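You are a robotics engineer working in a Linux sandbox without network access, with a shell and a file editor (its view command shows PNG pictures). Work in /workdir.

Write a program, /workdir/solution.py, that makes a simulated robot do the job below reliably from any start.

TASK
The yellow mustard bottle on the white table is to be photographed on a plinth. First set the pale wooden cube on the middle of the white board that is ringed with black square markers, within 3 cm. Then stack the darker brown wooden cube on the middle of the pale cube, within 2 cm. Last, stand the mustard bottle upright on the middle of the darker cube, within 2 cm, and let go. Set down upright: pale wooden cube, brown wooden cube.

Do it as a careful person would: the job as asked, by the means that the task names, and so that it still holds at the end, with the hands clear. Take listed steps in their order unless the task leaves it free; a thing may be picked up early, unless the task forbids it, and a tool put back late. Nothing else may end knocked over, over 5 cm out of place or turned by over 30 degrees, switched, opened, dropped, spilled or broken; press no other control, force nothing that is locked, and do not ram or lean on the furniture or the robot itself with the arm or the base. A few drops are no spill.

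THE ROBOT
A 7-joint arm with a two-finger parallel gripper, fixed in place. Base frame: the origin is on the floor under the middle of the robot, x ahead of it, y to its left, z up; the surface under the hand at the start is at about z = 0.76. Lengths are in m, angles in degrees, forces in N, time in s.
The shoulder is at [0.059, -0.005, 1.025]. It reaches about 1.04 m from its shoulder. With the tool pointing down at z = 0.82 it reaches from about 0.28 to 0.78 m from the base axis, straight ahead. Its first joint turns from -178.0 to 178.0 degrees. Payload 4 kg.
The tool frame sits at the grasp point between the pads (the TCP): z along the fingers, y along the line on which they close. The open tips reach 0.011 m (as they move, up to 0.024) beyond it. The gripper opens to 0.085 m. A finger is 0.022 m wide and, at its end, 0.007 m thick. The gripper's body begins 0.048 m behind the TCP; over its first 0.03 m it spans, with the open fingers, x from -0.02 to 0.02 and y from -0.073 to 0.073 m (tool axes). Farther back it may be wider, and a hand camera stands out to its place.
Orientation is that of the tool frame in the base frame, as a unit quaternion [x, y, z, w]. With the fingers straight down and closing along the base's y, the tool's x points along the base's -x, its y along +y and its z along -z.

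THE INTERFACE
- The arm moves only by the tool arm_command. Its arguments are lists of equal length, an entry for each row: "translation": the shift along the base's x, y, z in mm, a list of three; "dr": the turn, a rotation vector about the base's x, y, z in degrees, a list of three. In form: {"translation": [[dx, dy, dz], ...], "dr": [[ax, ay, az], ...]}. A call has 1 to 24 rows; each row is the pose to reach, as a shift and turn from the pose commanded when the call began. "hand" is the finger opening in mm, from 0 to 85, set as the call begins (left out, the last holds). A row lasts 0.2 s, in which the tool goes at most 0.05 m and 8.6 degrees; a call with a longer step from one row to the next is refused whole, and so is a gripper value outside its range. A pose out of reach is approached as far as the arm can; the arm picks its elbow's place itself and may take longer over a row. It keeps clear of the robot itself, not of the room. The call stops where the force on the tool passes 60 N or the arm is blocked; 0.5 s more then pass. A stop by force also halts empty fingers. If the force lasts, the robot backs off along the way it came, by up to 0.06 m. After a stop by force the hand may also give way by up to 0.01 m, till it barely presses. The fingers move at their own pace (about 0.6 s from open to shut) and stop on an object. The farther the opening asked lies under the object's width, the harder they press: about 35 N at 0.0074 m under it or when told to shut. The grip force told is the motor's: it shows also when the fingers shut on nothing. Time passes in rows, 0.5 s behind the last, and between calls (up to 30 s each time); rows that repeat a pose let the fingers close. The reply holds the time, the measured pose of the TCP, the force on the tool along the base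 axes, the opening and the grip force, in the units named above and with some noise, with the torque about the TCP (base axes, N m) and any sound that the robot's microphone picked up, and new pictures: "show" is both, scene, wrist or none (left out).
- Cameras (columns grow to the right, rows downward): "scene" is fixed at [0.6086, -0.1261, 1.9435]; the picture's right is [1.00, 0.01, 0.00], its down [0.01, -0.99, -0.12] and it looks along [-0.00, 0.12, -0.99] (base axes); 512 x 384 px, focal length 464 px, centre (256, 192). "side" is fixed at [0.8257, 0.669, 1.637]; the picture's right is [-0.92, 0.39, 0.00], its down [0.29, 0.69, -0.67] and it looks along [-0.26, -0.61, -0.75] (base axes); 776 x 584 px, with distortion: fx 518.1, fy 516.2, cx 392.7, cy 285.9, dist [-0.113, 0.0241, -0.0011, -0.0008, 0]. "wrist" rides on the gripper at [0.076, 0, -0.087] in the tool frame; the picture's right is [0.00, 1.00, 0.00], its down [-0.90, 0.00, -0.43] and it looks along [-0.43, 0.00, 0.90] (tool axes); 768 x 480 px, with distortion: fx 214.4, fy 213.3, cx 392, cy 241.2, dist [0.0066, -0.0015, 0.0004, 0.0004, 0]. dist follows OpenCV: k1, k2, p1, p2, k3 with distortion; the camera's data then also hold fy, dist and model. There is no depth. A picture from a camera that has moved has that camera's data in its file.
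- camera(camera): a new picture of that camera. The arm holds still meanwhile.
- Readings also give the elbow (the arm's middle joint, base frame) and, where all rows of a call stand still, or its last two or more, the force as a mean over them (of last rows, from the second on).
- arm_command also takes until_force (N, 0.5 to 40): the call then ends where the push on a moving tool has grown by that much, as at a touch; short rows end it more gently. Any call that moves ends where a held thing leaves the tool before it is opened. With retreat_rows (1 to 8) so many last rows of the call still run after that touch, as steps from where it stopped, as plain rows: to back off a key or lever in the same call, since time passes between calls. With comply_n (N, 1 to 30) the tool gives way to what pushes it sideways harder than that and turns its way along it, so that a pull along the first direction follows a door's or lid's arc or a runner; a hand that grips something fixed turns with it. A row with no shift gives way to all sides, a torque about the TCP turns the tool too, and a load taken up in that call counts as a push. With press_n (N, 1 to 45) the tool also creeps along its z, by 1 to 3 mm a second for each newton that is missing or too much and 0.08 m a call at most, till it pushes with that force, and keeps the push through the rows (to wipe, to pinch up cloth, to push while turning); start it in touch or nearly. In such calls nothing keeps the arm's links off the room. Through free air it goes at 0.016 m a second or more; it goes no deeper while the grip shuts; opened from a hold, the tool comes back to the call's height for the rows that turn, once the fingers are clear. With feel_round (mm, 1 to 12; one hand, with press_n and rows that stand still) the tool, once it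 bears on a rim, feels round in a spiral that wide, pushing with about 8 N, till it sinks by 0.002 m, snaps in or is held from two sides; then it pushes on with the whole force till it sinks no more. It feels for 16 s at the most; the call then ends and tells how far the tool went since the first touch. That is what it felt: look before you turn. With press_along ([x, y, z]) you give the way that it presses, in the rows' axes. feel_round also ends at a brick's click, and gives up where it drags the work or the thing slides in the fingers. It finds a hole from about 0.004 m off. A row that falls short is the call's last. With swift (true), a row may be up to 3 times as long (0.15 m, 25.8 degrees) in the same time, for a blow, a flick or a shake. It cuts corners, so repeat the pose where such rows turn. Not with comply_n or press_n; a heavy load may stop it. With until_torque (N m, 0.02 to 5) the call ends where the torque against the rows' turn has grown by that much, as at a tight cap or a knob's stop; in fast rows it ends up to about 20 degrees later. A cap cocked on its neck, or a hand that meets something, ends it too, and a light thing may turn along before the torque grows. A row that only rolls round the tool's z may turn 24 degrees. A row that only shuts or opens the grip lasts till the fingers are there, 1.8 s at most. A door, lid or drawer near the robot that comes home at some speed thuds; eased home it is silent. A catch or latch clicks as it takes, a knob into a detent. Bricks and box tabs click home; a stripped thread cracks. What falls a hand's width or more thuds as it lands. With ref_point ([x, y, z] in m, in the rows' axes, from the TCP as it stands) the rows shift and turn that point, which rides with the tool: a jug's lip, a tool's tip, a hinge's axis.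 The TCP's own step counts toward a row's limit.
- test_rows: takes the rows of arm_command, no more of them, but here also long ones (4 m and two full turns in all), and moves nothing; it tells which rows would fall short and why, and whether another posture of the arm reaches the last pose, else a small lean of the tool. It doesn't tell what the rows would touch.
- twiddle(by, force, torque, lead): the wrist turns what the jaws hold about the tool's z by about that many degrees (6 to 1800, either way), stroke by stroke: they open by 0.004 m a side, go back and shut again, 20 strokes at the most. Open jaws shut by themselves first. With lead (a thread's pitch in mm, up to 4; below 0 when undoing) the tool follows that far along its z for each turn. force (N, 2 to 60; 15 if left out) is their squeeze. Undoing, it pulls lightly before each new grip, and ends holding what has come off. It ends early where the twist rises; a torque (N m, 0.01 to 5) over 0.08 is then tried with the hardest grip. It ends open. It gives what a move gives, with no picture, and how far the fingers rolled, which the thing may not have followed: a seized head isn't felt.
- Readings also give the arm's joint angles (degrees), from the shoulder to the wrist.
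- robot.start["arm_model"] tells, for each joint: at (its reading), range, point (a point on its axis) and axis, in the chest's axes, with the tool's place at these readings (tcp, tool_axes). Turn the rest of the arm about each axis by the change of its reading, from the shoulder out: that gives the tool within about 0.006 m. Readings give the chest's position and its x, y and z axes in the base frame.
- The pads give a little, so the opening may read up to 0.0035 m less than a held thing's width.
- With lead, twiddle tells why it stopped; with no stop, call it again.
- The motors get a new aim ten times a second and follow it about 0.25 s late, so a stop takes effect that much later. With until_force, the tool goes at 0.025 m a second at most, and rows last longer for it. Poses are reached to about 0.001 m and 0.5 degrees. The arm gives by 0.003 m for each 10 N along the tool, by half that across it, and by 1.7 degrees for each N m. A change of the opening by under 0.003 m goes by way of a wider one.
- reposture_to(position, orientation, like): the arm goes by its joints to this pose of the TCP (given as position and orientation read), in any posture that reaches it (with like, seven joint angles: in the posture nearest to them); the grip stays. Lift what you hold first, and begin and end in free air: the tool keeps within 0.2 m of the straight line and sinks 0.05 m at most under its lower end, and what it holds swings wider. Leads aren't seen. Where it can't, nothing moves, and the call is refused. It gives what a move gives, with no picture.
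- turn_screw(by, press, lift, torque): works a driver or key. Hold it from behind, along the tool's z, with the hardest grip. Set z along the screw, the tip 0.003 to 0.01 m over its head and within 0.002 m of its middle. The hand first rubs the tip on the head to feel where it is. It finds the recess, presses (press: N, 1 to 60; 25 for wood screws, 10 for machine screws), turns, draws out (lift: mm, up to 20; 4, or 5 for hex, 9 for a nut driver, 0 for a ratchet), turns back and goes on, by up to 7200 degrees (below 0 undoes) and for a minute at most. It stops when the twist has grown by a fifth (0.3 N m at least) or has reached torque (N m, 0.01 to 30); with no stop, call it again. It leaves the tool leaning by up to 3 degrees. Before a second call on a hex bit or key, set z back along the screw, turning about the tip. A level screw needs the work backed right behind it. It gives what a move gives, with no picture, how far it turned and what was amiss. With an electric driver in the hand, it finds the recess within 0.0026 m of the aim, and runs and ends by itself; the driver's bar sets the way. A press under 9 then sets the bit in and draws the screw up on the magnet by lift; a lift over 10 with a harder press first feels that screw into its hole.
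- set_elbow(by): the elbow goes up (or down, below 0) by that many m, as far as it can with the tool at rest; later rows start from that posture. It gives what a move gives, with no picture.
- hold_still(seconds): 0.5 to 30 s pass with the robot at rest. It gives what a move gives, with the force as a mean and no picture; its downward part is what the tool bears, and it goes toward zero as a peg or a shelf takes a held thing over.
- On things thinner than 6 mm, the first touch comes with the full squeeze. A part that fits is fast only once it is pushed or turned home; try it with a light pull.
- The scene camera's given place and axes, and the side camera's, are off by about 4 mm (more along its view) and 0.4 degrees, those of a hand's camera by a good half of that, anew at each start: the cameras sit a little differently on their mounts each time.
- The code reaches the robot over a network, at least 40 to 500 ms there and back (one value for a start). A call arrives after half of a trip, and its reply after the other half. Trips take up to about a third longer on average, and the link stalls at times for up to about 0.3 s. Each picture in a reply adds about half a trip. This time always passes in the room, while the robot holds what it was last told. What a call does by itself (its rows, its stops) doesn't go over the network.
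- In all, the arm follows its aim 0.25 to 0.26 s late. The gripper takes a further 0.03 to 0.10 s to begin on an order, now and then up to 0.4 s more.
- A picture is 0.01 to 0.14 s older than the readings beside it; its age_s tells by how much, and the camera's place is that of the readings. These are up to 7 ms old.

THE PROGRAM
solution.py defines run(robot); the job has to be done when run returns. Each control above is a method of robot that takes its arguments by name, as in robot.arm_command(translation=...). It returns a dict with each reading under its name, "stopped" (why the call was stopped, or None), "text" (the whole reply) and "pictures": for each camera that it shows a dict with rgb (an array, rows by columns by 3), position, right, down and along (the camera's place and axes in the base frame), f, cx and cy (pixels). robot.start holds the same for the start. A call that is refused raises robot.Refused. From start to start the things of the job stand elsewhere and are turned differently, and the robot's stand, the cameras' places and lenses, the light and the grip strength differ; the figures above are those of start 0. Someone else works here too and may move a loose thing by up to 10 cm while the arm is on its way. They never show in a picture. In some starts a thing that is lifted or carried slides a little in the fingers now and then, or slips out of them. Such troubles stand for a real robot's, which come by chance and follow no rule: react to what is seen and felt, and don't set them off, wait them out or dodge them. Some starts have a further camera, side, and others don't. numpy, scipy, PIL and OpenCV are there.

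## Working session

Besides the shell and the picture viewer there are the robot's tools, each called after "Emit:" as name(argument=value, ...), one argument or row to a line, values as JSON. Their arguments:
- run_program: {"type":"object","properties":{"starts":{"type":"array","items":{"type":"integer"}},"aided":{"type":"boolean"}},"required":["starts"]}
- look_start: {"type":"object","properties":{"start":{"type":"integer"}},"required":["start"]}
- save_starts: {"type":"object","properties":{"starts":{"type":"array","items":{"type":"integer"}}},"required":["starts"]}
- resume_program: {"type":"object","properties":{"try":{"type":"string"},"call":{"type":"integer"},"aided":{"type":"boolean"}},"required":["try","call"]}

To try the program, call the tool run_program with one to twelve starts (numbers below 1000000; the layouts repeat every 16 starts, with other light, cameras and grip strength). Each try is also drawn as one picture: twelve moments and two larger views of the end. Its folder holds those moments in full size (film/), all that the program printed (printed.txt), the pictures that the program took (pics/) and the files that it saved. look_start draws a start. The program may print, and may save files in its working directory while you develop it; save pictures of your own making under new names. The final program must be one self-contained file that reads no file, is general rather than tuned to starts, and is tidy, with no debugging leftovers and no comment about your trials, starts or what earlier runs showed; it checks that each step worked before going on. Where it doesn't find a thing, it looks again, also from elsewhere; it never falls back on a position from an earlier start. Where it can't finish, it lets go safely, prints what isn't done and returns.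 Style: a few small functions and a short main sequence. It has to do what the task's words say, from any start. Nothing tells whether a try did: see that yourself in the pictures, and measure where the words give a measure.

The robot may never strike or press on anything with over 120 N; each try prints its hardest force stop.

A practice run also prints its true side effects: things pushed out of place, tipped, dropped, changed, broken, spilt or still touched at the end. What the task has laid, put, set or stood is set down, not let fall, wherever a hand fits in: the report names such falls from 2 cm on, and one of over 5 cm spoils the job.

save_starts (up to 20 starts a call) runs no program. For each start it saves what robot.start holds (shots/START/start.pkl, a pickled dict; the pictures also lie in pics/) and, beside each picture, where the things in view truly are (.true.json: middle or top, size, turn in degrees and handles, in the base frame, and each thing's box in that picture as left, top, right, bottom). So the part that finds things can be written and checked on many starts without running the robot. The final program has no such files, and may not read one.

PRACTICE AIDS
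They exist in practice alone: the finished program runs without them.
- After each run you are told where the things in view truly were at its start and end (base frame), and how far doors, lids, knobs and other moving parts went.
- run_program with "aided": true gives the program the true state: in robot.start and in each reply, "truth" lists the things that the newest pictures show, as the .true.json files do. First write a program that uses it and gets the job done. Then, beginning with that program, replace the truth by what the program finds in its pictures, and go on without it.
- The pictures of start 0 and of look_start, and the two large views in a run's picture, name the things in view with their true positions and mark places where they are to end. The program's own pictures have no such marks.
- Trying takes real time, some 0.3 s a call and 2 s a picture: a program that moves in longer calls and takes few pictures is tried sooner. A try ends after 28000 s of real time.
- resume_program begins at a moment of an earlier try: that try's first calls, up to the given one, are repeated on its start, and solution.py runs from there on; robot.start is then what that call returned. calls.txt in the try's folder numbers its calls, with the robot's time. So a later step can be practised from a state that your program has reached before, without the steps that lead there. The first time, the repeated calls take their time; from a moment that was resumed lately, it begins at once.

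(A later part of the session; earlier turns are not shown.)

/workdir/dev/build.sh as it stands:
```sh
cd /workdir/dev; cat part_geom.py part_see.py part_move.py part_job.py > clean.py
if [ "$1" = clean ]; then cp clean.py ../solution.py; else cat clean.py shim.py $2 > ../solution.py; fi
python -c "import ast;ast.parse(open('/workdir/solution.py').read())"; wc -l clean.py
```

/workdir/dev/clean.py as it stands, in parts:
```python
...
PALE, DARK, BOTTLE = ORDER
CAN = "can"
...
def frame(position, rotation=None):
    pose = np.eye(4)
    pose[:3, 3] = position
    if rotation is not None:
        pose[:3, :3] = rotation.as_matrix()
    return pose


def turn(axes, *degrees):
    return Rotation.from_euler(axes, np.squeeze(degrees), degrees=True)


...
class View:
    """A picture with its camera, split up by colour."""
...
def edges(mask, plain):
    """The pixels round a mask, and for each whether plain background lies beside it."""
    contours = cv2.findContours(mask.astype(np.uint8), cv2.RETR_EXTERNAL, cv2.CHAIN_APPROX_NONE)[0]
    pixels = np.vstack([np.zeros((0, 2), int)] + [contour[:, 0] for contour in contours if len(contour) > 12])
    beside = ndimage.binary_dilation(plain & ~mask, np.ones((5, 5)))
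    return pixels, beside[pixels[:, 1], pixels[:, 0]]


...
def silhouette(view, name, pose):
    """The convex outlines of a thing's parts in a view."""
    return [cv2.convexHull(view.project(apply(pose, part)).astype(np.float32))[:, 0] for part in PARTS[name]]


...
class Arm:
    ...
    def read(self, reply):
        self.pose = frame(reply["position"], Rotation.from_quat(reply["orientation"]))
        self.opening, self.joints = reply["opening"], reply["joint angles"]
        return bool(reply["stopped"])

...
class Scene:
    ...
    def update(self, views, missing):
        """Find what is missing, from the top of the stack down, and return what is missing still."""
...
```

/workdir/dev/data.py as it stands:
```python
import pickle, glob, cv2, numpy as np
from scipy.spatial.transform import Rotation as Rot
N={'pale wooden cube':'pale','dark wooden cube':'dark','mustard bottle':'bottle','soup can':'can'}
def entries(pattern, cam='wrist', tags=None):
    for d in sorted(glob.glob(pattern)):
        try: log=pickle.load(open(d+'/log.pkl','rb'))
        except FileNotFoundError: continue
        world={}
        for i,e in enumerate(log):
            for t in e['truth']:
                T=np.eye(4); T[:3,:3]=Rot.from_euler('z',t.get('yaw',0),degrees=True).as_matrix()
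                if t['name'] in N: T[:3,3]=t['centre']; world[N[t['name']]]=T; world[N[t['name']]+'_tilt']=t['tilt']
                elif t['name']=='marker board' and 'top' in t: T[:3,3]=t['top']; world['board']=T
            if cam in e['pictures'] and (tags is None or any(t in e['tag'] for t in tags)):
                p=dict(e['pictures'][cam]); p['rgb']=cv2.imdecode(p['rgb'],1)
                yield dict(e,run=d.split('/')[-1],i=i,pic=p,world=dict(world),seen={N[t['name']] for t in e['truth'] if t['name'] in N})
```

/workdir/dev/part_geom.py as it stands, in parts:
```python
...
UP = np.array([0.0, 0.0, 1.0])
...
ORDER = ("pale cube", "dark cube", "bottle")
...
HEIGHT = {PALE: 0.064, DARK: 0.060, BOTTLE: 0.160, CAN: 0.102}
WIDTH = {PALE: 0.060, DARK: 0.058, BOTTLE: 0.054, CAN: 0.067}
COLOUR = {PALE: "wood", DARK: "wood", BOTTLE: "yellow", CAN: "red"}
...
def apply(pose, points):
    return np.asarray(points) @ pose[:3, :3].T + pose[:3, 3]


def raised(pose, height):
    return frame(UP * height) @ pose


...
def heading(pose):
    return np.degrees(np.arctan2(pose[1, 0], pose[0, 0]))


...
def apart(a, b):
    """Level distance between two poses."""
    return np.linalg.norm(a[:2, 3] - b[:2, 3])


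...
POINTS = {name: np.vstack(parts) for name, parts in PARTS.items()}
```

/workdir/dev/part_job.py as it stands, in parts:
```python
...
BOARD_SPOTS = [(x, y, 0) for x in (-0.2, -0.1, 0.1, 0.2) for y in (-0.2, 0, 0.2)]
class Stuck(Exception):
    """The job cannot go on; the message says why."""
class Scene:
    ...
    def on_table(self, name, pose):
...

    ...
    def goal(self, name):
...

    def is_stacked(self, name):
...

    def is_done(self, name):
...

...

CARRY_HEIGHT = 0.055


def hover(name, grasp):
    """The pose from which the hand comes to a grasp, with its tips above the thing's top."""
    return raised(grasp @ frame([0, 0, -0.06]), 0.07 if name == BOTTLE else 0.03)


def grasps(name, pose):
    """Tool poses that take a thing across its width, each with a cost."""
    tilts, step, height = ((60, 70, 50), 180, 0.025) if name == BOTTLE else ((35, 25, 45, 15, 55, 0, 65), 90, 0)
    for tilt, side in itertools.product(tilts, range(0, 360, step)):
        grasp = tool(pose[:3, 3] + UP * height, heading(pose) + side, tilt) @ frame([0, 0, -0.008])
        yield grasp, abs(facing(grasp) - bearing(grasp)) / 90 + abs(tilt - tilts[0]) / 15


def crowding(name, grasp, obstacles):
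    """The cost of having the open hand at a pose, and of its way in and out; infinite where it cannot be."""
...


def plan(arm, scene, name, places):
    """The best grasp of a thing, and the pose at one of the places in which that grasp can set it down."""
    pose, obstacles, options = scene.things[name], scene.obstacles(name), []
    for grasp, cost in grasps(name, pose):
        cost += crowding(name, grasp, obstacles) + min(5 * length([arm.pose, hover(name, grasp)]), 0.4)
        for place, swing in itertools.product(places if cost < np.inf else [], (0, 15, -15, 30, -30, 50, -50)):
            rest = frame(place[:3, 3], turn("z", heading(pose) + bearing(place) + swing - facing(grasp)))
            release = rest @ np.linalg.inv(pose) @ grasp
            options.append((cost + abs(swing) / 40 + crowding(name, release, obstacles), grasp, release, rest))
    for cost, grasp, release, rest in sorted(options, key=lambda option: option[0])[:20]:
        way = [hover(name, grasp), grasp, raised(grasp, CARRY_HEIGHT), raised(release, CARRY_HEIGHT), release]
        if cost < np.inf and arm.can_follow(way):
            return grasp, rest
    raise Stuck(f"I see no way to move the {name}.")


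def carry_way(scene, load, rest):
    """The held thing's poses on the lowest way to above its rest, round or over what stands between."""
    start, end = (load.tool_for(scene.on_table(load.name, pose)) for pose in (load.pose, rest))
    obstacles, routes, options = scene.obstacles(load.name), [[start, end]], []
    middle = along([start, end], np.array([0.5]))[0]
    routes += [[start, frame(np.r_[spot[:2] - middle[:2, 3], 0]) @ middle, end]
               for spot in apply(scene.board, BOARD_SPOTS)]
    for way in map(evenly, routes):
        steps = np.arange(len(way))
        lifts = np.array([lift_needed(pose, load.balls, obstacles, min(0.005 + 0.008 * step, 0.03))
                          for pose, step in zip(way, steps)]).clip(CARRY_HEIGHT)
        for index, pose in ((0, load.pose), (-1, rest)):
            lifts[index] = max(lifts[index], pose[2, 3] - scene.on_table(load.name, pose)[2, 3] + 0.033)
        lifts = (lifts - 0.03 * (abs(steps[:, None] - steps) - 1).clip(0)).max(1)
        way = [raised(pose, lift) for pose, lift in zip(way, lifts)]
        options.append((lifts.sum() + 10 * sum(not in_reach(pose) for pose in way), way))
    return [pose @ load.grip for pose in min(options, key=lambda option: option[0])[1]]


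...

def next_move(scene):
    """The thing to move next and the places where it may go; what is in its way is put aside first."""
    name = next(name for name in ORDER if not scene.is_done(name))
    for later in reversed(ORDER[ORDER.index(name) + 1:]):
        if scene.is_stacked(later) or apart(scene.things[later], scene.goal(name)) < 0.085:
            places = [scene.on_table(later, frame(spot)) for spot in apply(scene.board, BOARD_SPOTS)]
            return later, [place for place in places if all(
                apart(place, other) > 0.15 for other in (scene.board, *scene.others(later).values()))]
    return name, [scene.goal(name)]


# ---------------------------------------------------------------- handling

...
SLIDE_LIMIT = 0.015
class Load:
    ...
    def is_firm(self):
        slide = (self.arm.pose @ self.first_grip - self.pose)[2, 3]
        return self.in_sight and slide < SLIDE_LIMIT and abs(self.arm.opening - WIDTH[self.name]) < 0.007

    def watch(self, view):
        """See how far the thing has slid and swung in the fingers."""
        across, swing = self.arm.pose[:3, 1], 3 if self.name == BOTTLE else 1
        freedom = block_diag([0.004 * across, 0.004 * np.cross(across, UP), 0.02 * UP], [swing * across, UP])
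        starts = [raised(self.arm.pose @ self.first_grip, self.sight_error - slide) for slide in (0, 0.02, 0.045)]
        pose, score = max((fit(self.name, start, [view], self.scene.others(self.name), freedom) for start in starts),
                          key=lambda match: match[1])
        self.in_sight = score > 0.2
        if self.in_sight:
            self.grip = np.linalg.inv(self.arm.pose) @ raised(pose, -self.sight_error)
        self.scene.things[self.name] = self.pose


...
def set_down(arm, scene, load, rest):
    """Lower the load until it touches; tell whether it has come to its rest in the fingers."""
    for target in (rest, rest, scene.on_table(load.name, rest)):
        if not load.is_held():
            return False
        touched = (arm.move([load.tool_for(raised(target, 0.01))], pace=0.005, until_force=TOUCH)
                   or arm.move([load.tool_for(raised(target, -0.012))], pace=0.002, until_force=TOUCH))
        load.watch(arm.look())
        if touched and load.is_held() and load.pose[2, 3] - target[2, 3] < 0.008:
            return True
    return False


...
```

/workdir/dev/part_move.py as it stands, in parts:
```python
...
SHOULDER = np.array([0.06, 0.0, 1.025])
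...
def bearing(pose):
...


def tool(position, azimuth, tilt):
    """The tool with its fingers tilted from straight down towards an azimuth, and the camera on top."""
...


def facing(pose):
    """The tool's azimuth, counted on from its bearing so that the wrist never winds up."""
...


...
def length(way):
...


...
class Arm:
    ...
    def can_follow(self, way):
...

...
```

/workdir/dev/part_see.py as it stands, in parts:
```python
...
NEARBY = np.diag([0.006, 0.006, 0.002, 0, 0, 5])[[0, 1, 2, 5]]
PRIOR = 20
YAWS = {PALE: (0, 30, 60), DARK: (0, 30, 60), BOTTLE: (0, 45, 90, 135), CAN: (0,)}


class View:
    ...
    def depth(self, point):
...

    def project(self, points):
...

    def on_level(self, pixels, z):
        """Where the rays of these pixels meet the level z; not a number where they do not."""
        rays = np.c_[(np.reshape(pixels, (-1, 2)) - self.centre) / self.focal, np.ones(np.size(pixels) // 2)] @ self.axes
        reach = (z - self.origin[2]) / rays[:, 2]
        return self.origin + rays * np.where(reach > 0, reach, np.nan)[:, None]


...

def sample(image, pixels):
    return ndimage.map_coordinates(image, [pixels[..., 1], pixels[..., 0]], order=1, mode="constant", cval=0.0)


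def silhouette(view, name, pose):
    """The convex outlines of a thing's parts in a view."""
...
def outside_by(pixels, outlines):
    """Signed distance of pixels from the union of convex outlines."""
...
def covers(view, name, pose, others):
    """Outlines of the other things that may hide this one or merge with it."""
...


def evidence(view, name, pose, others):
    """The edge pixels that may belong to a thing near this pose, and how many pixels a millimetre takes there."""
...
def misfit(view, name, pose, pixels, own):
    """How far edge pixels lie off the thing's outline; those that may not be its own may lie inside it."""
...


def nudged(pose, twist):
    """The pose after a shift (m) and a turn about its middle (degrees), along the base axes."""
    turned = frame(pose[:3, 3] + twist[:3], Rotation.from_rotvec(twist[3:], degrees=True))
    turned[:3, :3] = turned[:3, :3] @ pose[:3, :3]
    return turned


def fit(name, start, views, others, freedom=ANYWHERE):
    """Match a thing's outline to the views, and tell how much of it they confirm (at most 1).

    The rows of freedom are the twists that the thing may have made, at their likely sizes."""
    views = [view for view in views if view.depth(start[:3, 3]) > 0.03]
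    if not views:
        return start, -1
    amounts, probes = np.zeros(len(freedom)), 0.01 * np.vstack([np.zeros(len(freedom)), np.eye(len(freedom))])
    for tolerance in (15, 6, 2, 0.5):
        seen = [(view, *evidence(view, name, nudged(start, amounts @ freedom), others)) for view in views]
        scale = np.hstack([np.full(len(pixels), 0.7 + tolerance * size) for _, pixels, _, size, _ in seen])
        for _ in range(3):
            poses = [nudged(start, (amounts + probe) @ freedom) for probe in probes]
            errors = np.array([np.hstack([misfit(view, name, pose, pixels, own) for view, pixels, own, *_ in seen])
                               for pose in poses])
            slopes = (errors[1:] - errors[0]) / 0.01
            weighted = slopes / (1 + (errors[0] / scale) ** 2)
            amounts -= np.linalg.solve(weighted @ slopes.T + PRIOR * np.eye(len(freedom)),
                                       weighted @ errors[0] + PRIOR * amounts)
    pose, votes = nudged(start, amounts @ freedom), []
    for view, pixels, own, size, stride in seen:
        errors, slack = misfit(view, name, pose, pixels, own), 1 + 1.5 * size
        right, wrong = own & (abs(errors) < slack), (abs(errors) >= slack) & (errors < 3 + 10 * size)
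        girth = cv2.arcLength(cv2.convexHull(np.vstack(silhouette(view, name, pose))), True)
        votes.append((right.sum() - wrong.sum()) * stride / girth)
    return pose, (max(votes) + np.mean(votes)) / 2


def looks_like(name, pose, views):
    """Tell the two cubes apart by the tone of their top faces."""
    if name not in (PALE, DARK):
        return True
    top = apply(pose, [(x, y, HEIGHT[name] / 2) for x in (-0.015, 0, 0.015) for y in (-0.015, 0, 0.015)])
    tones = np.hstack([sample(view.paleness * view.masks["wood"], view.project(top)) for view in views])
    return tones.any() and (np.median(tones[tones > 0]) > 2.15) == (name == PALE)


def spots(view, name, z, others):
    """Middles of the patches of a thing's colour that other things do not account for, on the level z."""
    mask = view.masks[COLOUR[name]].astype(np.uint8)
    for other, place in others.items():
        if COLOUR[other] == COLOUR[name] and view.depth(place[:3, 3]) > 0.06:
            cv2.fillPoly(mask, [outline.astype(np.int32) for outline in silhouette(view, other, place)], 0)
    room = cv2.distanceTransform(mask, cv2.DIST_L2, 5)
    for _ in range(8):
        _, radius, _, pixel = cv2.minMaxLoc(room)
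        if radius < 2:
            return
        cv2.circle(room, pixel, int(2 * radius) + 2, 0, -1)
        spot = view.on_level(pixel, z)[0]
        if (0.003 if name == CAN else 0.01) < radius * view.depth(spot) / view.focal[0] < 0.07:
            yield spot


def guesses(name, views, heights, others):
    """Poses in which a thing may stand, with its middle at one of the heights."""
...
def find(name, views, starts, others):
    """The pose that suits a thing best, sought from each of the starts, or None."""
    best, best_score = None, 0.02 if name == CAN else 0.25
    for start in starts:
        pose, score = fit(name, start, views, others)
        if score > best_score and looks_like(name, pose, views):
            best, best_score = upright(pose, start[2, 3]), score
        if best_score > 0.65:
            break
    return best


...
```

View /workdir/runs/007_start0/film.png

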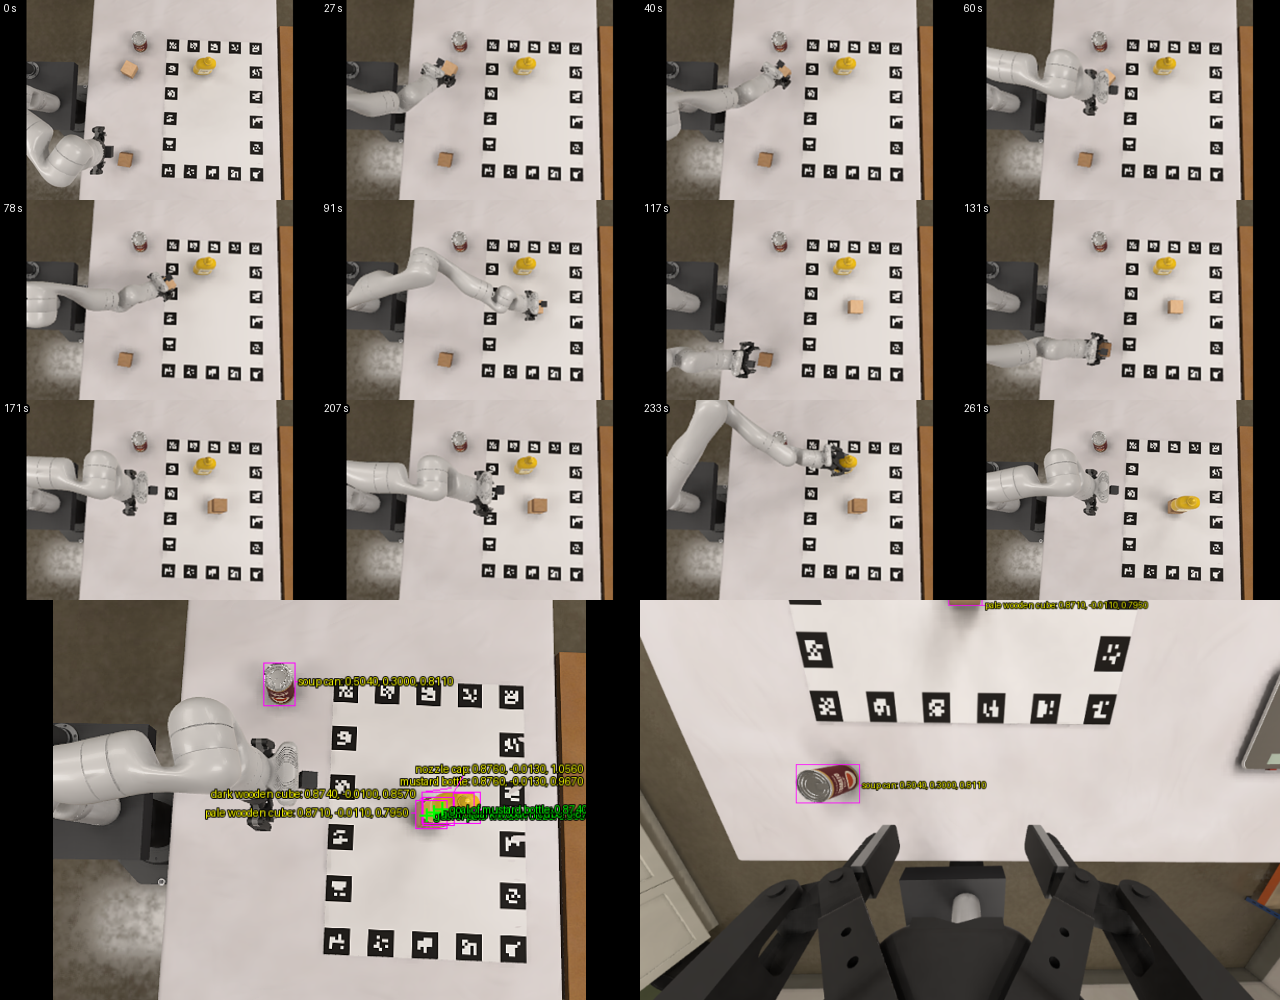

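```bash
cd /workdir; grep -E "PICK|SET|stop|OFF|short|NONE" runs/007_start9/dev.txt | cut -c1-150; for d in runs/006_start{1,3,7,9,11,12}; do grep -E "held (pale|dark) lift" $d/dev.txt | sed -E 's/.*held (\w+) lift (\[[^]]*\]).* op ([0-9.]+).*/\1 \2 \3/' | uniq -w 5 | tr '\n' ';'; echo; done
cat > dev/replay.py <<'E'
import pickle,cv2,numpy as np,sys
exec(open('/workdir/dev/clean.py').read())
N={'pale wooden cube':PALE,'dark wooden cube':DARK,'mustard bottle':BOTTLE,'soup can':CAN}
def load(run):
    L=pickle.load(open(f'/workdir/runs/{run}/calls.pkl','rb')); out=[]; truth={}; pose=None; op=None
    for m,kw,r in L:
        e=dict(m=m,kw=kw,r=r)
        if isinstance(r,dict):
            for t in r.get('truth',[]):
                if t['name'] in N: truth[N[t['name']]]=frame(t['centre'],turn('z',t['yaw']))
            if 'position' in r: pose=frame(r['position'],Rotation.from_quat(r['orientation'])); op=r['opening']
        e.update(truth=dict(truth),pose=pose,opening=op); out.append(e)
    return out
def pic(e,cam='wrist'):
    p=dict(e['r']['pictures'][cam]); p['rgb']=cv2.imdecode(p['rgb'],1); return p
def draw(e,things,colour=None,box=(100,450,250,530),z=2):
    p=pic(e); v=View(p); im=cv2.resize(p['rgb'][:,:,::-1],None,fx=z,fy=z)
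    for n,T in things.items(): cv2.polylines(im,[((o+.5)*z).astype(np.int32) for o in silhouette(v,n,T)],True,(255,0,0),1)
    if colour:
        for u,o in zip(*v.edges[colour]): im[u[1]*z:u[1]*z+z,u[0]*z:u[0]*z+z]=(0,200,0) if o else (0,0,255)
    return im[box[0]*z:box[1]*z,box[2]*z:box[3]*z].copy()
E
python - <<'E'
exec(open('/workdir/dev/replay.py').read())
L=load('007_start0')
ims=[draw(L[16],{PALE:L[16]['truth'][PALE]},'wood'),draw(L[93],{BOTTLE:L[93]['truth'][BOTTLE]},'yellow'),draw(L[78],{n:L[78]['truth'][n] for n in (PALE,DARK)},'wood',box=(30,205,320,460),z=4)]
cv2.imwrite('/tmp/a.png',np.hstack(ims))
E
```

```text
[9 21s]  locate pale cube NONE score 0.37/4 0.1s
[22 50s] PICK pale cube True score 0.69/1 0.06 [-4.8, 50.6, -51.9, 134.3, -34.2, -12.0, 97.9] -0.0023
[26 57s]    stop: stopped in row 9: the force on the tool changed by as much as was aske [0.2, 0.5, 0.2] 0.06
[27 57s] SET pale cube True [0.309 0.336 0.794] [-5.1, 44.6, -51.5, 133.7, -34.7, -6.3, 95.4]
[42 88s] PICK pale cube True score 0.67/1 0.06 [-3.6, 49.3, -49.3, 134.2, -22.8, -10.2, 86.4] -0.0022
[52 106s]    stop: stopped in row 9: the force on the tool changed by as much as was aske [-0.1, -1.0, 0.3] 0.06
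[53 106s] SET pale cube True [0.555 0.583 0.794] [58.2, 55.8, 16.6, 77.2, -45.2, 16.7, 36.6]
[70 144s] PICK dark cube True score 0.94/1 0.0581 [72.2, 46.1, 17.0, 103.9, 9.6, 60.3, -149.4] -0.0028
[71 147s]    stop: stopped in row 4: the held thing left the tool; the commanded pose is  [-0.5, -0.7, 0.4] 0.0001
[71 147s] SET dark cube False [0.557 0.583 0.855] [72.9, 39.7, 18.1, 102.7, 10.4, 67.5, -147.7]
[88 184s] PICK dark cube True score 0.94/1 0.058 [67.6, 45.7, 9.8, 103.1, 14.4, 61.6, -153.9] -0.0024
[102 209s]    stop: stopped in row 9: the force on the tool changed by as much as was aske [0.6, 0.0, 1.0] 0.058
[103 209s] SET dark cube True [0.555 0.585 0.855] [35.4, 54.0, -29.1, 73.2, 50.9, 28.0, -36.5]
[120 246s] PICK bottle True score 0.59/1 0.0545 [85.2, 62.3, 37.3, 78.1, 9.1, -9.0, -46.5] 0.0002
[123 252s]    stop: stopped in row 4: the force on the tool changed by as much as was aske [-0.7, -0.5, -1.5] 0.0366
[124 252s] SET bottle True [0.482 0.728 0.841] [84.9, 56.3, 35.8, 77.8, 10.9, -4.2, -44.3]
[140 286s] PICK bottle True score 0.59/1 0.0549 [86.1, 62.9, 38.6, 77.8, 10.8, -8.8, -49.7] 0.0004
[144 292s]  locate dark cube NONE score 0.08/13 0.3s
[148 302s]    stop: stopped in row 10: the force on the tool changed by as much as was ask [-0.1, 0.5, -2.8] 0.0544
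[149 302s] SET bottle True [0.556 0.584 0.965] [55.6, 37.6, 10.8, 93.5, 31.5, -12.6, -35.2]
pale [ 0.0001 -0.      0.0138] 0.0601;dark [ 0.0014 -0.0005  0.0103] 0.0581;
pale [0.0025 0.0003 0.0106] 0.06;dark [0.0024 0.0003 0.0084] 0.0582;
pale [-0.0307  0.0014  0.0757] 0.0492;dark [-0.0015 -0.0006  0.0075] 0.0635;
pale [ 0.0025 -0.      0.01  ] 0.0604;dark [0.0017 0.0005 0.0101] 0.058;
pale [0.0028 0.0004 0.0106] 0.0598;dark [0.0024 0.0001 0.0077] 0.0582;
pale [-0.0453 -0.0021  0.0673] 0.0;dark [ 0.0008 -0.0001  0.0109] 0.0579;
```

View /tmp/a.png

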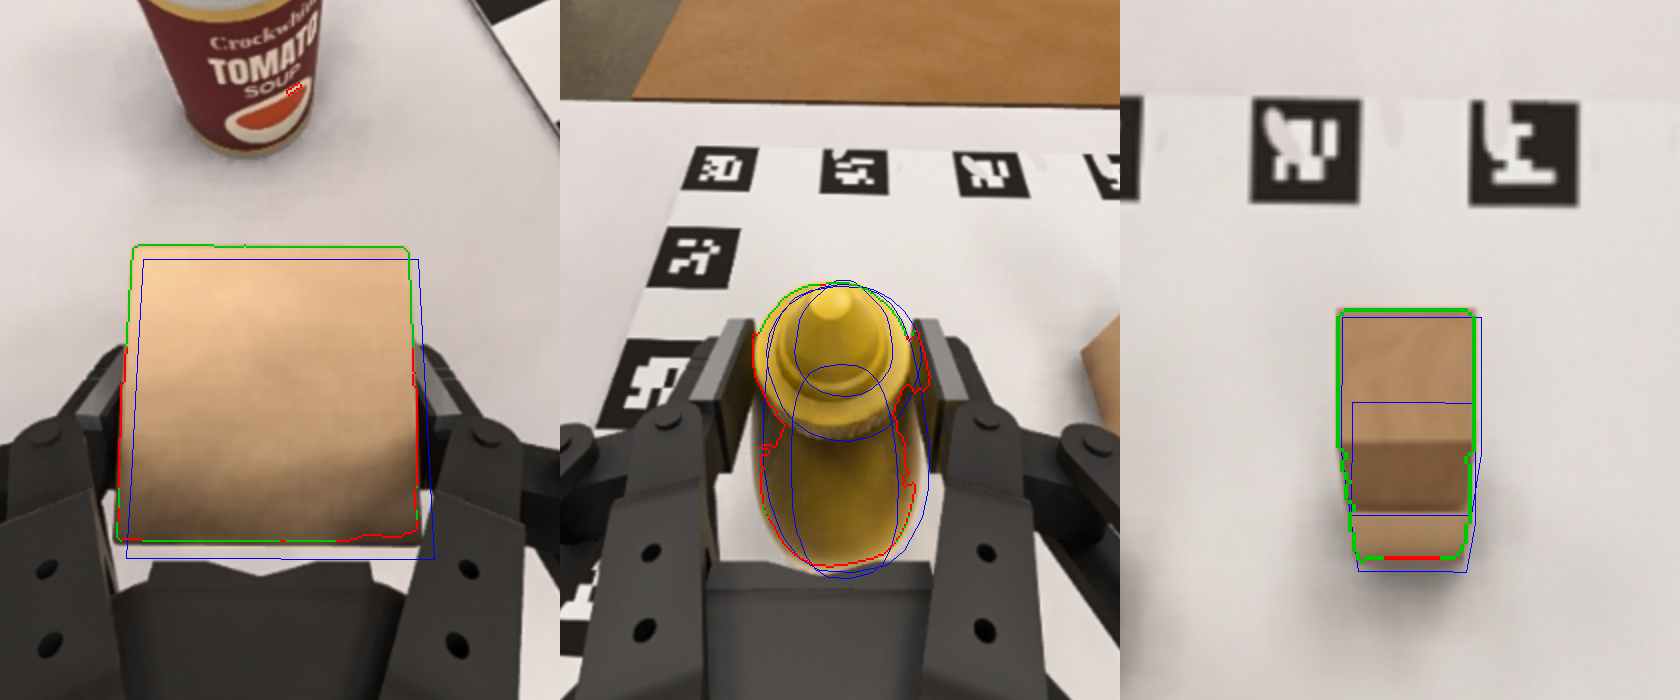

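```bash
cd /workdir; sed -n '7,12p;' runs/007_start9/dev.txt | cut -c1-150; grep -E "PLAN|held|WAY" runs/007_start9/dev.txt | cut -c1-150 | sed -n '4,9p;17,22p;36,60p'; python - <<'E'
exec(open('/workdir/dev/replay.py').read())
L=load('007_start9')
ims=[draw(L[i],{PALE:L[i]['truth'][PALE]},'wood',box=(0,480,190,590),z=1) for i in (8,9)]+[draw(L[144],{DARK:L[144]['truth'][DARK]},'wood',box=(0,480,0,768),z=1)]
cv2.imwrite('/tmp/a.png',np.hstack(ims))
E
```

```text
[5 14s] SURVEY {'pale cube': (False, 363), 'dark cube': (False, 182), 'bottle': (False, 542)} [48.4, 14.6, -9.7, 76.3, 3.0, 81.4, -2.8]
[6 14s] PLAN pale cube grasp [ 0.246  0.389  0.8   92.409 35.   ] rel 28 rest [0.556 0.582 0.794] 0.6s
[8 21s]  locate pale cube err [-1. -2.  1.] yaw 1 tilt 0/0 score 0.50/4 0.1s
[9 21s]  locate pale cube NONE score 0.37/4 0.1s
[13 29s]  board board err [ 1. -1. -1.] yaw 0 tilt 0/0
[13 29s]  locate can err [ 5. -5.  1.] yaw 33 tilt 0/0 score 0.14/6 0.3s
[22 50s] WAY 25 [6, 6, 6, 6, 6, 6, 6, 6, 6, 6, 6, 6, 6, 6, 6, 6, 6, 6, 6, 6, 6, 6, 6, 6, 6] 0.5s
[24 52s]  held pale cube err [-1. -3.  1.] yaw 0 tilt 0/0 score 0.62/3 slide 25 open 0.06 foot 0.030 0.1s
[27 57s]  held pale cube err [-1. -2.  1.] yaw 0 tilt 0/0 score 0.49/3 slide 25 open 0.06 foot -0.000 0.1s
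[34 69s] PLAN pale cube grasp [ 0.31   0.332  0.8   91.019 35.   ] rel 38 rest [0.555 0.583 0.794] 0.6s
[38 77s] PLAN pale cube grasp [ 0.309  0.331  0.8   90.913 35.   ] rel 38 rest [0.555 0.583 0.794] 0.5s
[42 88s] WAY 25 [6, 6, 6, 6, 6, 6, 6, 6, 6, 6, 6, 6, 6, 6, 6, 6, 6, 6, 6, 6, 6, 6, 6, 6, 6] 0.4s
[70 144s] WAY 46 [6, 6, 6, 6, 6, 6, 6, 6, 6, 6, 6, 6, 6, 6, 6, 6, 6, 6, 6, 6, 6, 6, 6, 6, 6, 6, 6, 6, 6, 6, 6, 6, 6, 6, 6, 6, 9, 10, 10, 10, 10, 10, 1
[71 147s]    stop: stopped in row 4: the held thing left the tool; the commanded pose is  [-0.5, -0.7, 0.4] 0.0001
[79 162s] PLAN dark cube grasp [  0.296   0.225   0.798 -87.944  35.   ] rel -132 rest [0.557 0.584 0.855] 0.4s
[84 173s] PLAN dark cube grasp [  0.298   0.23    0.798 -84.886  35.   ] rel -129 rest [0.557 0.584 0.855] 0.6s
[88 184s] WAY 46 [6, 6, 6, 6, 6, 6, 6, 6, 6, 6, 6, 6, 6, 6, 6, 6, 6, 6, 6, 6, 6, 6, 6, 6, 6, 6, 6, 6, 6, 6, 6, 6, 6, 6, 6, 6, 9, 10, 10, 10, 10, 10, 1
[90 186s]  held dark cube err [1. 2. 1.] yaw 0 tilt 0/0 score 0.50/3 slide 1 open 0.058 foot 0.056 0.1s
[140 286s] WAY 12 [6, 6, 8, 11, 14, 15, 16, 16, 16, 16, 16, 16] 0.4s
[142 289s]  held bottle err [-3. -1. -2.] yaw 0 tilt 0/0 score 0.44/3 slide -0 open 0.0549 foot 0.055 0.2s
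[144 292s]  held bottle err [-2. -2. -1.] yaw 0 tilt 0/1 score 0.48/3 slide -0 open 0.0549 foot 0.112 0.2s
[146 296s]  held bottle err [-3. -2. -1.] yaw 3 tilt 0/1 score 0.37/3 slide 2 open 0.0544 foot 0.155 0.3s
[149 302s]  held bottle err [-3. -1. -1.] yaw 3 tilt 1/1 score 0.40/3 slide 3 open 0.0544 foot 0.125 0.3s
```

View /tmp/a.png

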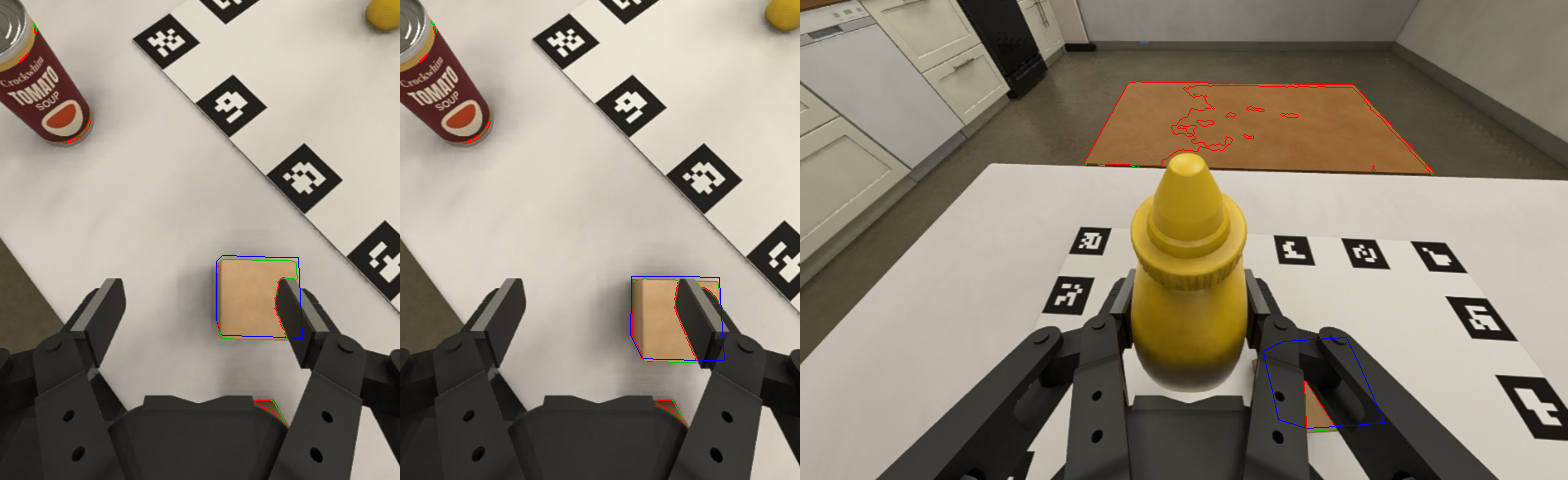

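```bash
cd /workdir/dev; python - <<'E'
s=open('part_see.py').read()
a=s.index('    pose, votes = nudged(start'); b=s.index('def looks_like')
s=s[:a]+'''    pose = nudged(start, amounts @ freedom)
    scores = [confirmed(view, name, pose, others) for view in views]
    return pose, (max(scores) + np.mean(scores)) / 2


'''+s[b:]
s=s.replace('''def nudged(''','''def confirmed(view, name, pose, others):
    """The share of a thing's uncovered outline that the view confirms, less what it contradicts."""
    pixels, own, size, stride = evidence(view, name, pose, others)
    errors, slack = misfit(view, name, pose, pixels, own), 1 + 1.5 * size
    right, wrong = own & (abs(errors) < slack), (abs(errors) >= slack) & (errors < 3 + 10 * size)
    points = view.project(apply(pose, POINTS[name])).astype(np.float32)
    uncovered = max(np.mean(outside_by(points, covers(view, name, pose, others)) > 0), 0.5)
    return (right.sum() - wrong.sum()) * stride / (uncovered * cv2.arcLength(cv2.convexHull(points), True))


def nudged(''')
s=s.replace('''    views = [view for view in views if view.depth(start[:3, 3]) > 0.03]
''','''    views = [view for view in views if view.shows(start[:3, 3])]
''')
s=s.replace('''    def on_level(''','''    def shows(self, point):
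        return self.depth(point) > 0.03 and (abs(self.project(point) - self.centre) < self.centre).all()

    def on_level(''')
s=s.replace('''def sample(image, pixels):
    return ndimage.map_coordinates(image, [pixels[..., 1], pixels[..., 0]], order=1, mode="constant", cval=0.0)


''','')
s=s.replace('''    tones = np.hstack([sample(view.paleness * view.masks["wood"], view.project(top)) for view in views])
''','''    tones = np.hstack([ndimage.map_coordinates(view.paleness * view.masks["wood"], view.project(top).T[::-1], order=0)
                       for view in views])
''')
s=s.replace('''"""Match a thing's outline to the views, and tell how much of it they confirm (at most 1).''','''"""Match a thing's outline to the views; return its pose and how much of the outline they confirm.''')
open('part_see.py','w').write(s)

s=open('part_job.py').read()
s=s.replace('''    tilts, step, height = ((60, 70, 50), 180, 0.025) if name == BOTTLE else ((35, 25, 45, 15, 55, 0, 65), 90, 0)
    for tilt, side in itertools.product(tilts, range(0, 360, step)):
        grasp = tool(pose[:3, 3] + UP * height, heading(pose) + side, tilt) @ frame([0, 0, -0.008])
''','''    tilts, sides, height, back = BOTTLE_GRASP if name == BOTTLE else CUBE_GRASP
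    for tilt, side in itertools.product(tilts, sides):
        grasp = tool(pose[:3, 3] + UP * height, heading(pose) + side, tilt) @ frame([0, 0, -back])
''')
s=s.replace('''CARRY_HEIGHT = 0.055
''','''CARRY_HEIGHT = 0.055
# Tilts of the tool (the best first), sides to come from, and the grasp point's place above and back from the middle.
CUBE_GRASP = (35, 25, 45, 15, 55, 0, 65), (0, 90, 180, 270), 0.0, 0.014
BOTTLE_GRASP = (60, 70, 50), (0, 180), 0.025, 0.008
''')
a=s.index('def plan('); b=s.index('def carry_way')
s=s[:a]+'''def options(arm, scene, name, place):
    """Grasps of a thing, each with a pose at the place in which it can be set down, and with the cost of both."""
    pose, obstacles = scene.things[name], scene.obstacles(name)
    for grasp, cost in grasps(name, pose):
        cost += crowding(name, grasp, obstacles) + min(5 * length([arm.pose, hover(name, grasp)]), 0.4)
        for swing in (0, 15, -15, 30, -30, 50, -50) if cost < np.inf else ():
            rest = frame(place[:3, 3], turn("z", heading(pose) + bearing(place) + swing - facing(grasp)))
            release = rest @ np.linalg.inv(pose) @ grasp
            yield cost + abs(swing) / 40 + crowding(name, release, obstacles), grasp, release, rest


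def plan(arm, scene, name, places):
    """The best grasp of a thing and its pose at rest, for the first of the places that the arm can serve."""
    for place in places:
        for cost, grasp, release, rest in sorted(options(arm, scene, name, place), key=lambda option: option[0])[:15]:
            way = [hover(name, grasp), grasp, raised(grasp, CARRY_HEIGHT), raised(release, CARRY_HEIGHT), release]
            if cost < np.inf and arm.can_follow(way):
                return grasp, rest
    raise Stuck(f"I see no way to move the {name}.")


'''+s[b:]
a=s.index('def next_move('); b=s.index('# ---------------------------------------------------------------- handling')
s=s[:a]+'''def spare_places(scene, name):
    """Free places on the board for a thing, the nearest to the robot first."""
    places = [scene.on_table(name, frame(spot)) for spot in apply(scene.board, BOARD_SPOTS)]
    free = [place for place in places if all(apart(place, pose) > 0.15 for pose in (scene.board, *scene.things.values()))]
    return sorted(free, key=lambda place: apart(place, frame(SHOULDER)))


def next_move(scene):
    """The thing to move next and the places where it may go; what is in its way is put aside first."""
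    name = next(name for name in ORDER if not scene.is_done(name))
    for later in reversed(ORDER[ORDER.index(name) + 1:]):
        if scene.is_stacked(later) or apart(scene.things[later], scene.goal(name)) < 0.085:
            return later, spare_places(scene, later)
    return name, [scene.goal(name), *spare_places(scene, name)]


'''+s[b:]
s=s.replace('''        return self.in_sight and slide < SLIDE_LIMIT and abs(self.arm.opening - WIDTH[self.name]) < 0.007
''','''        return self.in_sight and slide < SLIDE_LIMIT and -0.004 < self.arm.opening - WIDTH[self.name] < 0.01
''')
s=s.replace("self.in_sight = score > 0.2\n","self.in_sight = score > 0.04\n")
open('part_job.py','w').write(s)
E
sh build.sh; cd ..; python - <<'E'
exec(open('/workdir/dev/replay.py').read())
np.set_printoptions(precision=1,suppress=True)
L=load('007_start0')
for i in (93,95,97):
    e=L[i]; v=View(pic(e)); T=e['truth'][BOTTLE]; across=e['pose'][:3,1]
    freedom = block_diag([0.004 * across, 0.004 * np.cross(across, UP), 0.02 * UP], [3 * across, UP])
    for dz in (.039,.019,-.006):
        P,s=fit(BOTTLE,raised(T,dz+.004),[v],{},freedom); print(i,dz,(P-T)[:3,3]*1000,round(s,2))
L=load('007_start9'); e=L[9]; v=View(pic(e)); T=e['truth'][PALE]
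top = apply(T, [(x, y, HEIGHT[PALE] / 2) for x in (-0.015, 0, 0.015) for y in (-0.015, 0, 0.015)])
print(ndimage.map_coordinates(v.paleness * v.masks["wood"], v.project(top).T[::-1], order=0))
for st in guesses(PALE,[v],[.7935],{}):
    P,s=fit(PALE,st,[v],{}); print((P-T)[:3,3]*1000,round(s,2),looks_like(PALE,P,[v]))
E
```

```text
806 clean.py
93 0.039 [-3.2  1.7  8.6] 0.1
93 0.019 [-2.1  1.9  6.8] 0.12
93 -0.006 [-1.1  2.2  5.2] 0.12
95 0.039 [-3.1  2.1  9.9] 0.16
95 0.019 [-2.8  2.1  9.6] 0.16
95 -0.006 [-2.6  2.1  9.2] 0.16
97 0.039 [-2.7  1.7 10.7] 0.17
97 0.019 [-2.5  1.7 10.4] 0.17
97 -0.006 [-2.1  1.7  9.8] 0.17
[2.3 0.  0.  2.2 0.  0.  2.  2.1 0. ]
[-1.3 -2.2  1.1] 0.37 False
[-2.9 -5.1  1.5] -0.25 False
[-5.1 -3.8  1.9] -0.33 False
```

```bash
cd /workdir; cat > /tmp/tone.py <<'E'
import sys; sys.path.insert(0,'dev')
from data import entries
exec(open('dev/clean.py').read())
import collections,pickle
R=[]
for e in entries(sys.argv[1],tags=['survey','home','high','pre','back']):
    v=View(e['pic'])
    rgb=e['pic']['rgb'].astype(np.float32); grey=rgb.min(2); white=np.median(rgb[grey>=np.percentile(grey,85)],axis=0)
    hsv=cv2.cvtColor(cv2.GaussianBlur(rgb,(0,0),.6)/white,cv2.COLOR_RGB2HSV)
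    for k,n in (('pale',PALE),('dark',DARK)):
        if k not in e['seen']: continue
        T=e['world'][k]
        if any(o in e['world'] and o!=k and apart(e['world'][o],T)<.04 and e['world'][o][2,3]>T[2,3] for o in ('dark','bottle')): continue
        if not v.shows(T[:3,3]): continue
        top=v.project(apply(T,[(x,y,HEIGHT[n]/2) for x in (-.015,0,.015) for y in (-.015,0,.015)])).T[::-1]
        m=ndimage.map_coordinates(v.masks['wood'],top,order=0)
        if m.sum()<5: continue
        ring=v.project(apply(T,[(.07*np.cos(a),.07*np.sin(a),-HEIGHT[n]/2) for a in np.arange(0,6.28,.3)])).T[::-1]
        g=lambda c,p: ndimage.map_coordinates(hsv[...,c],p,order=0)
        rv=g(2,ring)[g(1,ring)<.15]
        R.append((k,'far' if e['tag'] in('survey','home') else 'near',e['run'],*[np.median(g(c,top)[m]) for c in range(3)],np.percentile(rv,80) if len(rv)>3 else np.nan))
pickle.dump(R,open(sys.argv[2],'wb'))
E
python /tmp/tone.py 'runs/00[34]_*' /tmp/t1.pkl & python /tmp/tone.py 'runs/006_*' /tmp/t2.pkl; wait; python - <<'E'
import pickle,numpy as np
np.set_printoptions(precision=2,suppress=True)
R=pickle.load(open('/tmp/t1.pkl','rb'))+pickle.load(open('/tmp/t2.pkl','rb'))
for d in ('far','near'):
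  for k in ('pale','dark'):
    a=np.array([r[3:] for r in R if r[0]==k and r[1]==d]); h,s,v,w=a.T
    q=lambda x:np.nanpercentile(x,[0,5,50,95,100])
    print(d,k,len(a),'h',q(h),'s',q(s),'v',q(v),'v/s',q(v/s),'v/w',q(v/w),'v/w/s',q(v/w/s))
E
```

```text
far pale 55 h [30.83 31.14 32.16 33.4  34.72] s [0.32 0.33 0.35 0.36 0.37] v [0.92 0.94 1.   1.03 1.03] v/s [2.45 2.6  2.88 3.05 3.09] v/w [0.99 1.01 1.04 1.09 1.15] v/w/s [2.64 2.84 3.03 3.13 3.22]
far dark 56 h [29.76 30.43 31.11 31.69 31.91] s [0.42 0.42 0.44 0.45 0.46] v [0.71 0.71 0.76 0.8  0.8 ] v/s [1.57 1.59 1.74 1.88 1.89] v/w [0.76 0.77 0.8  0.82 0.83] v/w/s [1.73 1.75 1.83 1.89 1.91]
near pale 149 h [29.19 30.97 31.78 33.38 34.27] s [0.32 0.33 0.35 0.38 0.4 ] v [0.79 0.88 0.96 1.03 1.07] v/s [2.05 2.34 2.69 3.1  3.23] v/w [0.85 0.96 1.02 1.08 1.1 ] v/w/s [2.22 2.55 2.89 3.13 3.24]
near dark 221 h [28.44 29.8  31.   32.1  32.44] s [0.41 0.42 0.44 0.46 0.49] v [0.64 0.69 0.75 0.8  0.88] v/s [1.42 1.55 1.69 1.88 2.  ] v/w [0.71 0.73 0.79 0.83 3.11] v/w/s [1.55 1.66 1.78 1.93 6.97]
```

```bash
cd /workdir/dev; python - <<'E'
s=open('part_see.py').read()
a=s.index('def looks_like'); b=s.index('def spots')
s=s[:a]+'''def wrong_tone(name, pose, views):
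    """By how much a cube's top is too dark for the pale cube, or too pale for the dark one."""
    if COLOUR[name] != "wood":
        return 0
    top = apply(pose, [(x, y, HEIGHT[name] / 2) for x in (-0.015, 0, 0.015) for y in (-0.015, 0, 0.015)])
    tones = np.hstack([ndimage.map_coordinates(view.paleness * view.masks["wood"], view.project(top).T[::-1], order=0)
                       for view in views])
    return max((np.median(tones[tones > 0]) - MIDDLE_TONE) * (-1 if name == PALE else 1), 0) if tones.any() else 1


'''+s[b:]
s=s.replace('''        if score > best_score and looks_like(name, pose, views):
''','''        score -= 2 * wrong_tone(name, pose, views)
        if score > best_score:
''')
s=s.replace("PRIOR = 20\n","PRIOR = 20\nMIDDLE_TONE = 2.15  # brightness over saturation, between the two woods\n")
open('part_see.py','w').write(s)
s=open('part_job.py').read()
s=s.replace("load.pose[2, 3] - target[2, 3] < 0.008","load.pose[2, 3] - target[2, 3] < 0.012")
open('part_job.py','w').write(s)
E
sh build.sh
```

```text
808 clean.py
```

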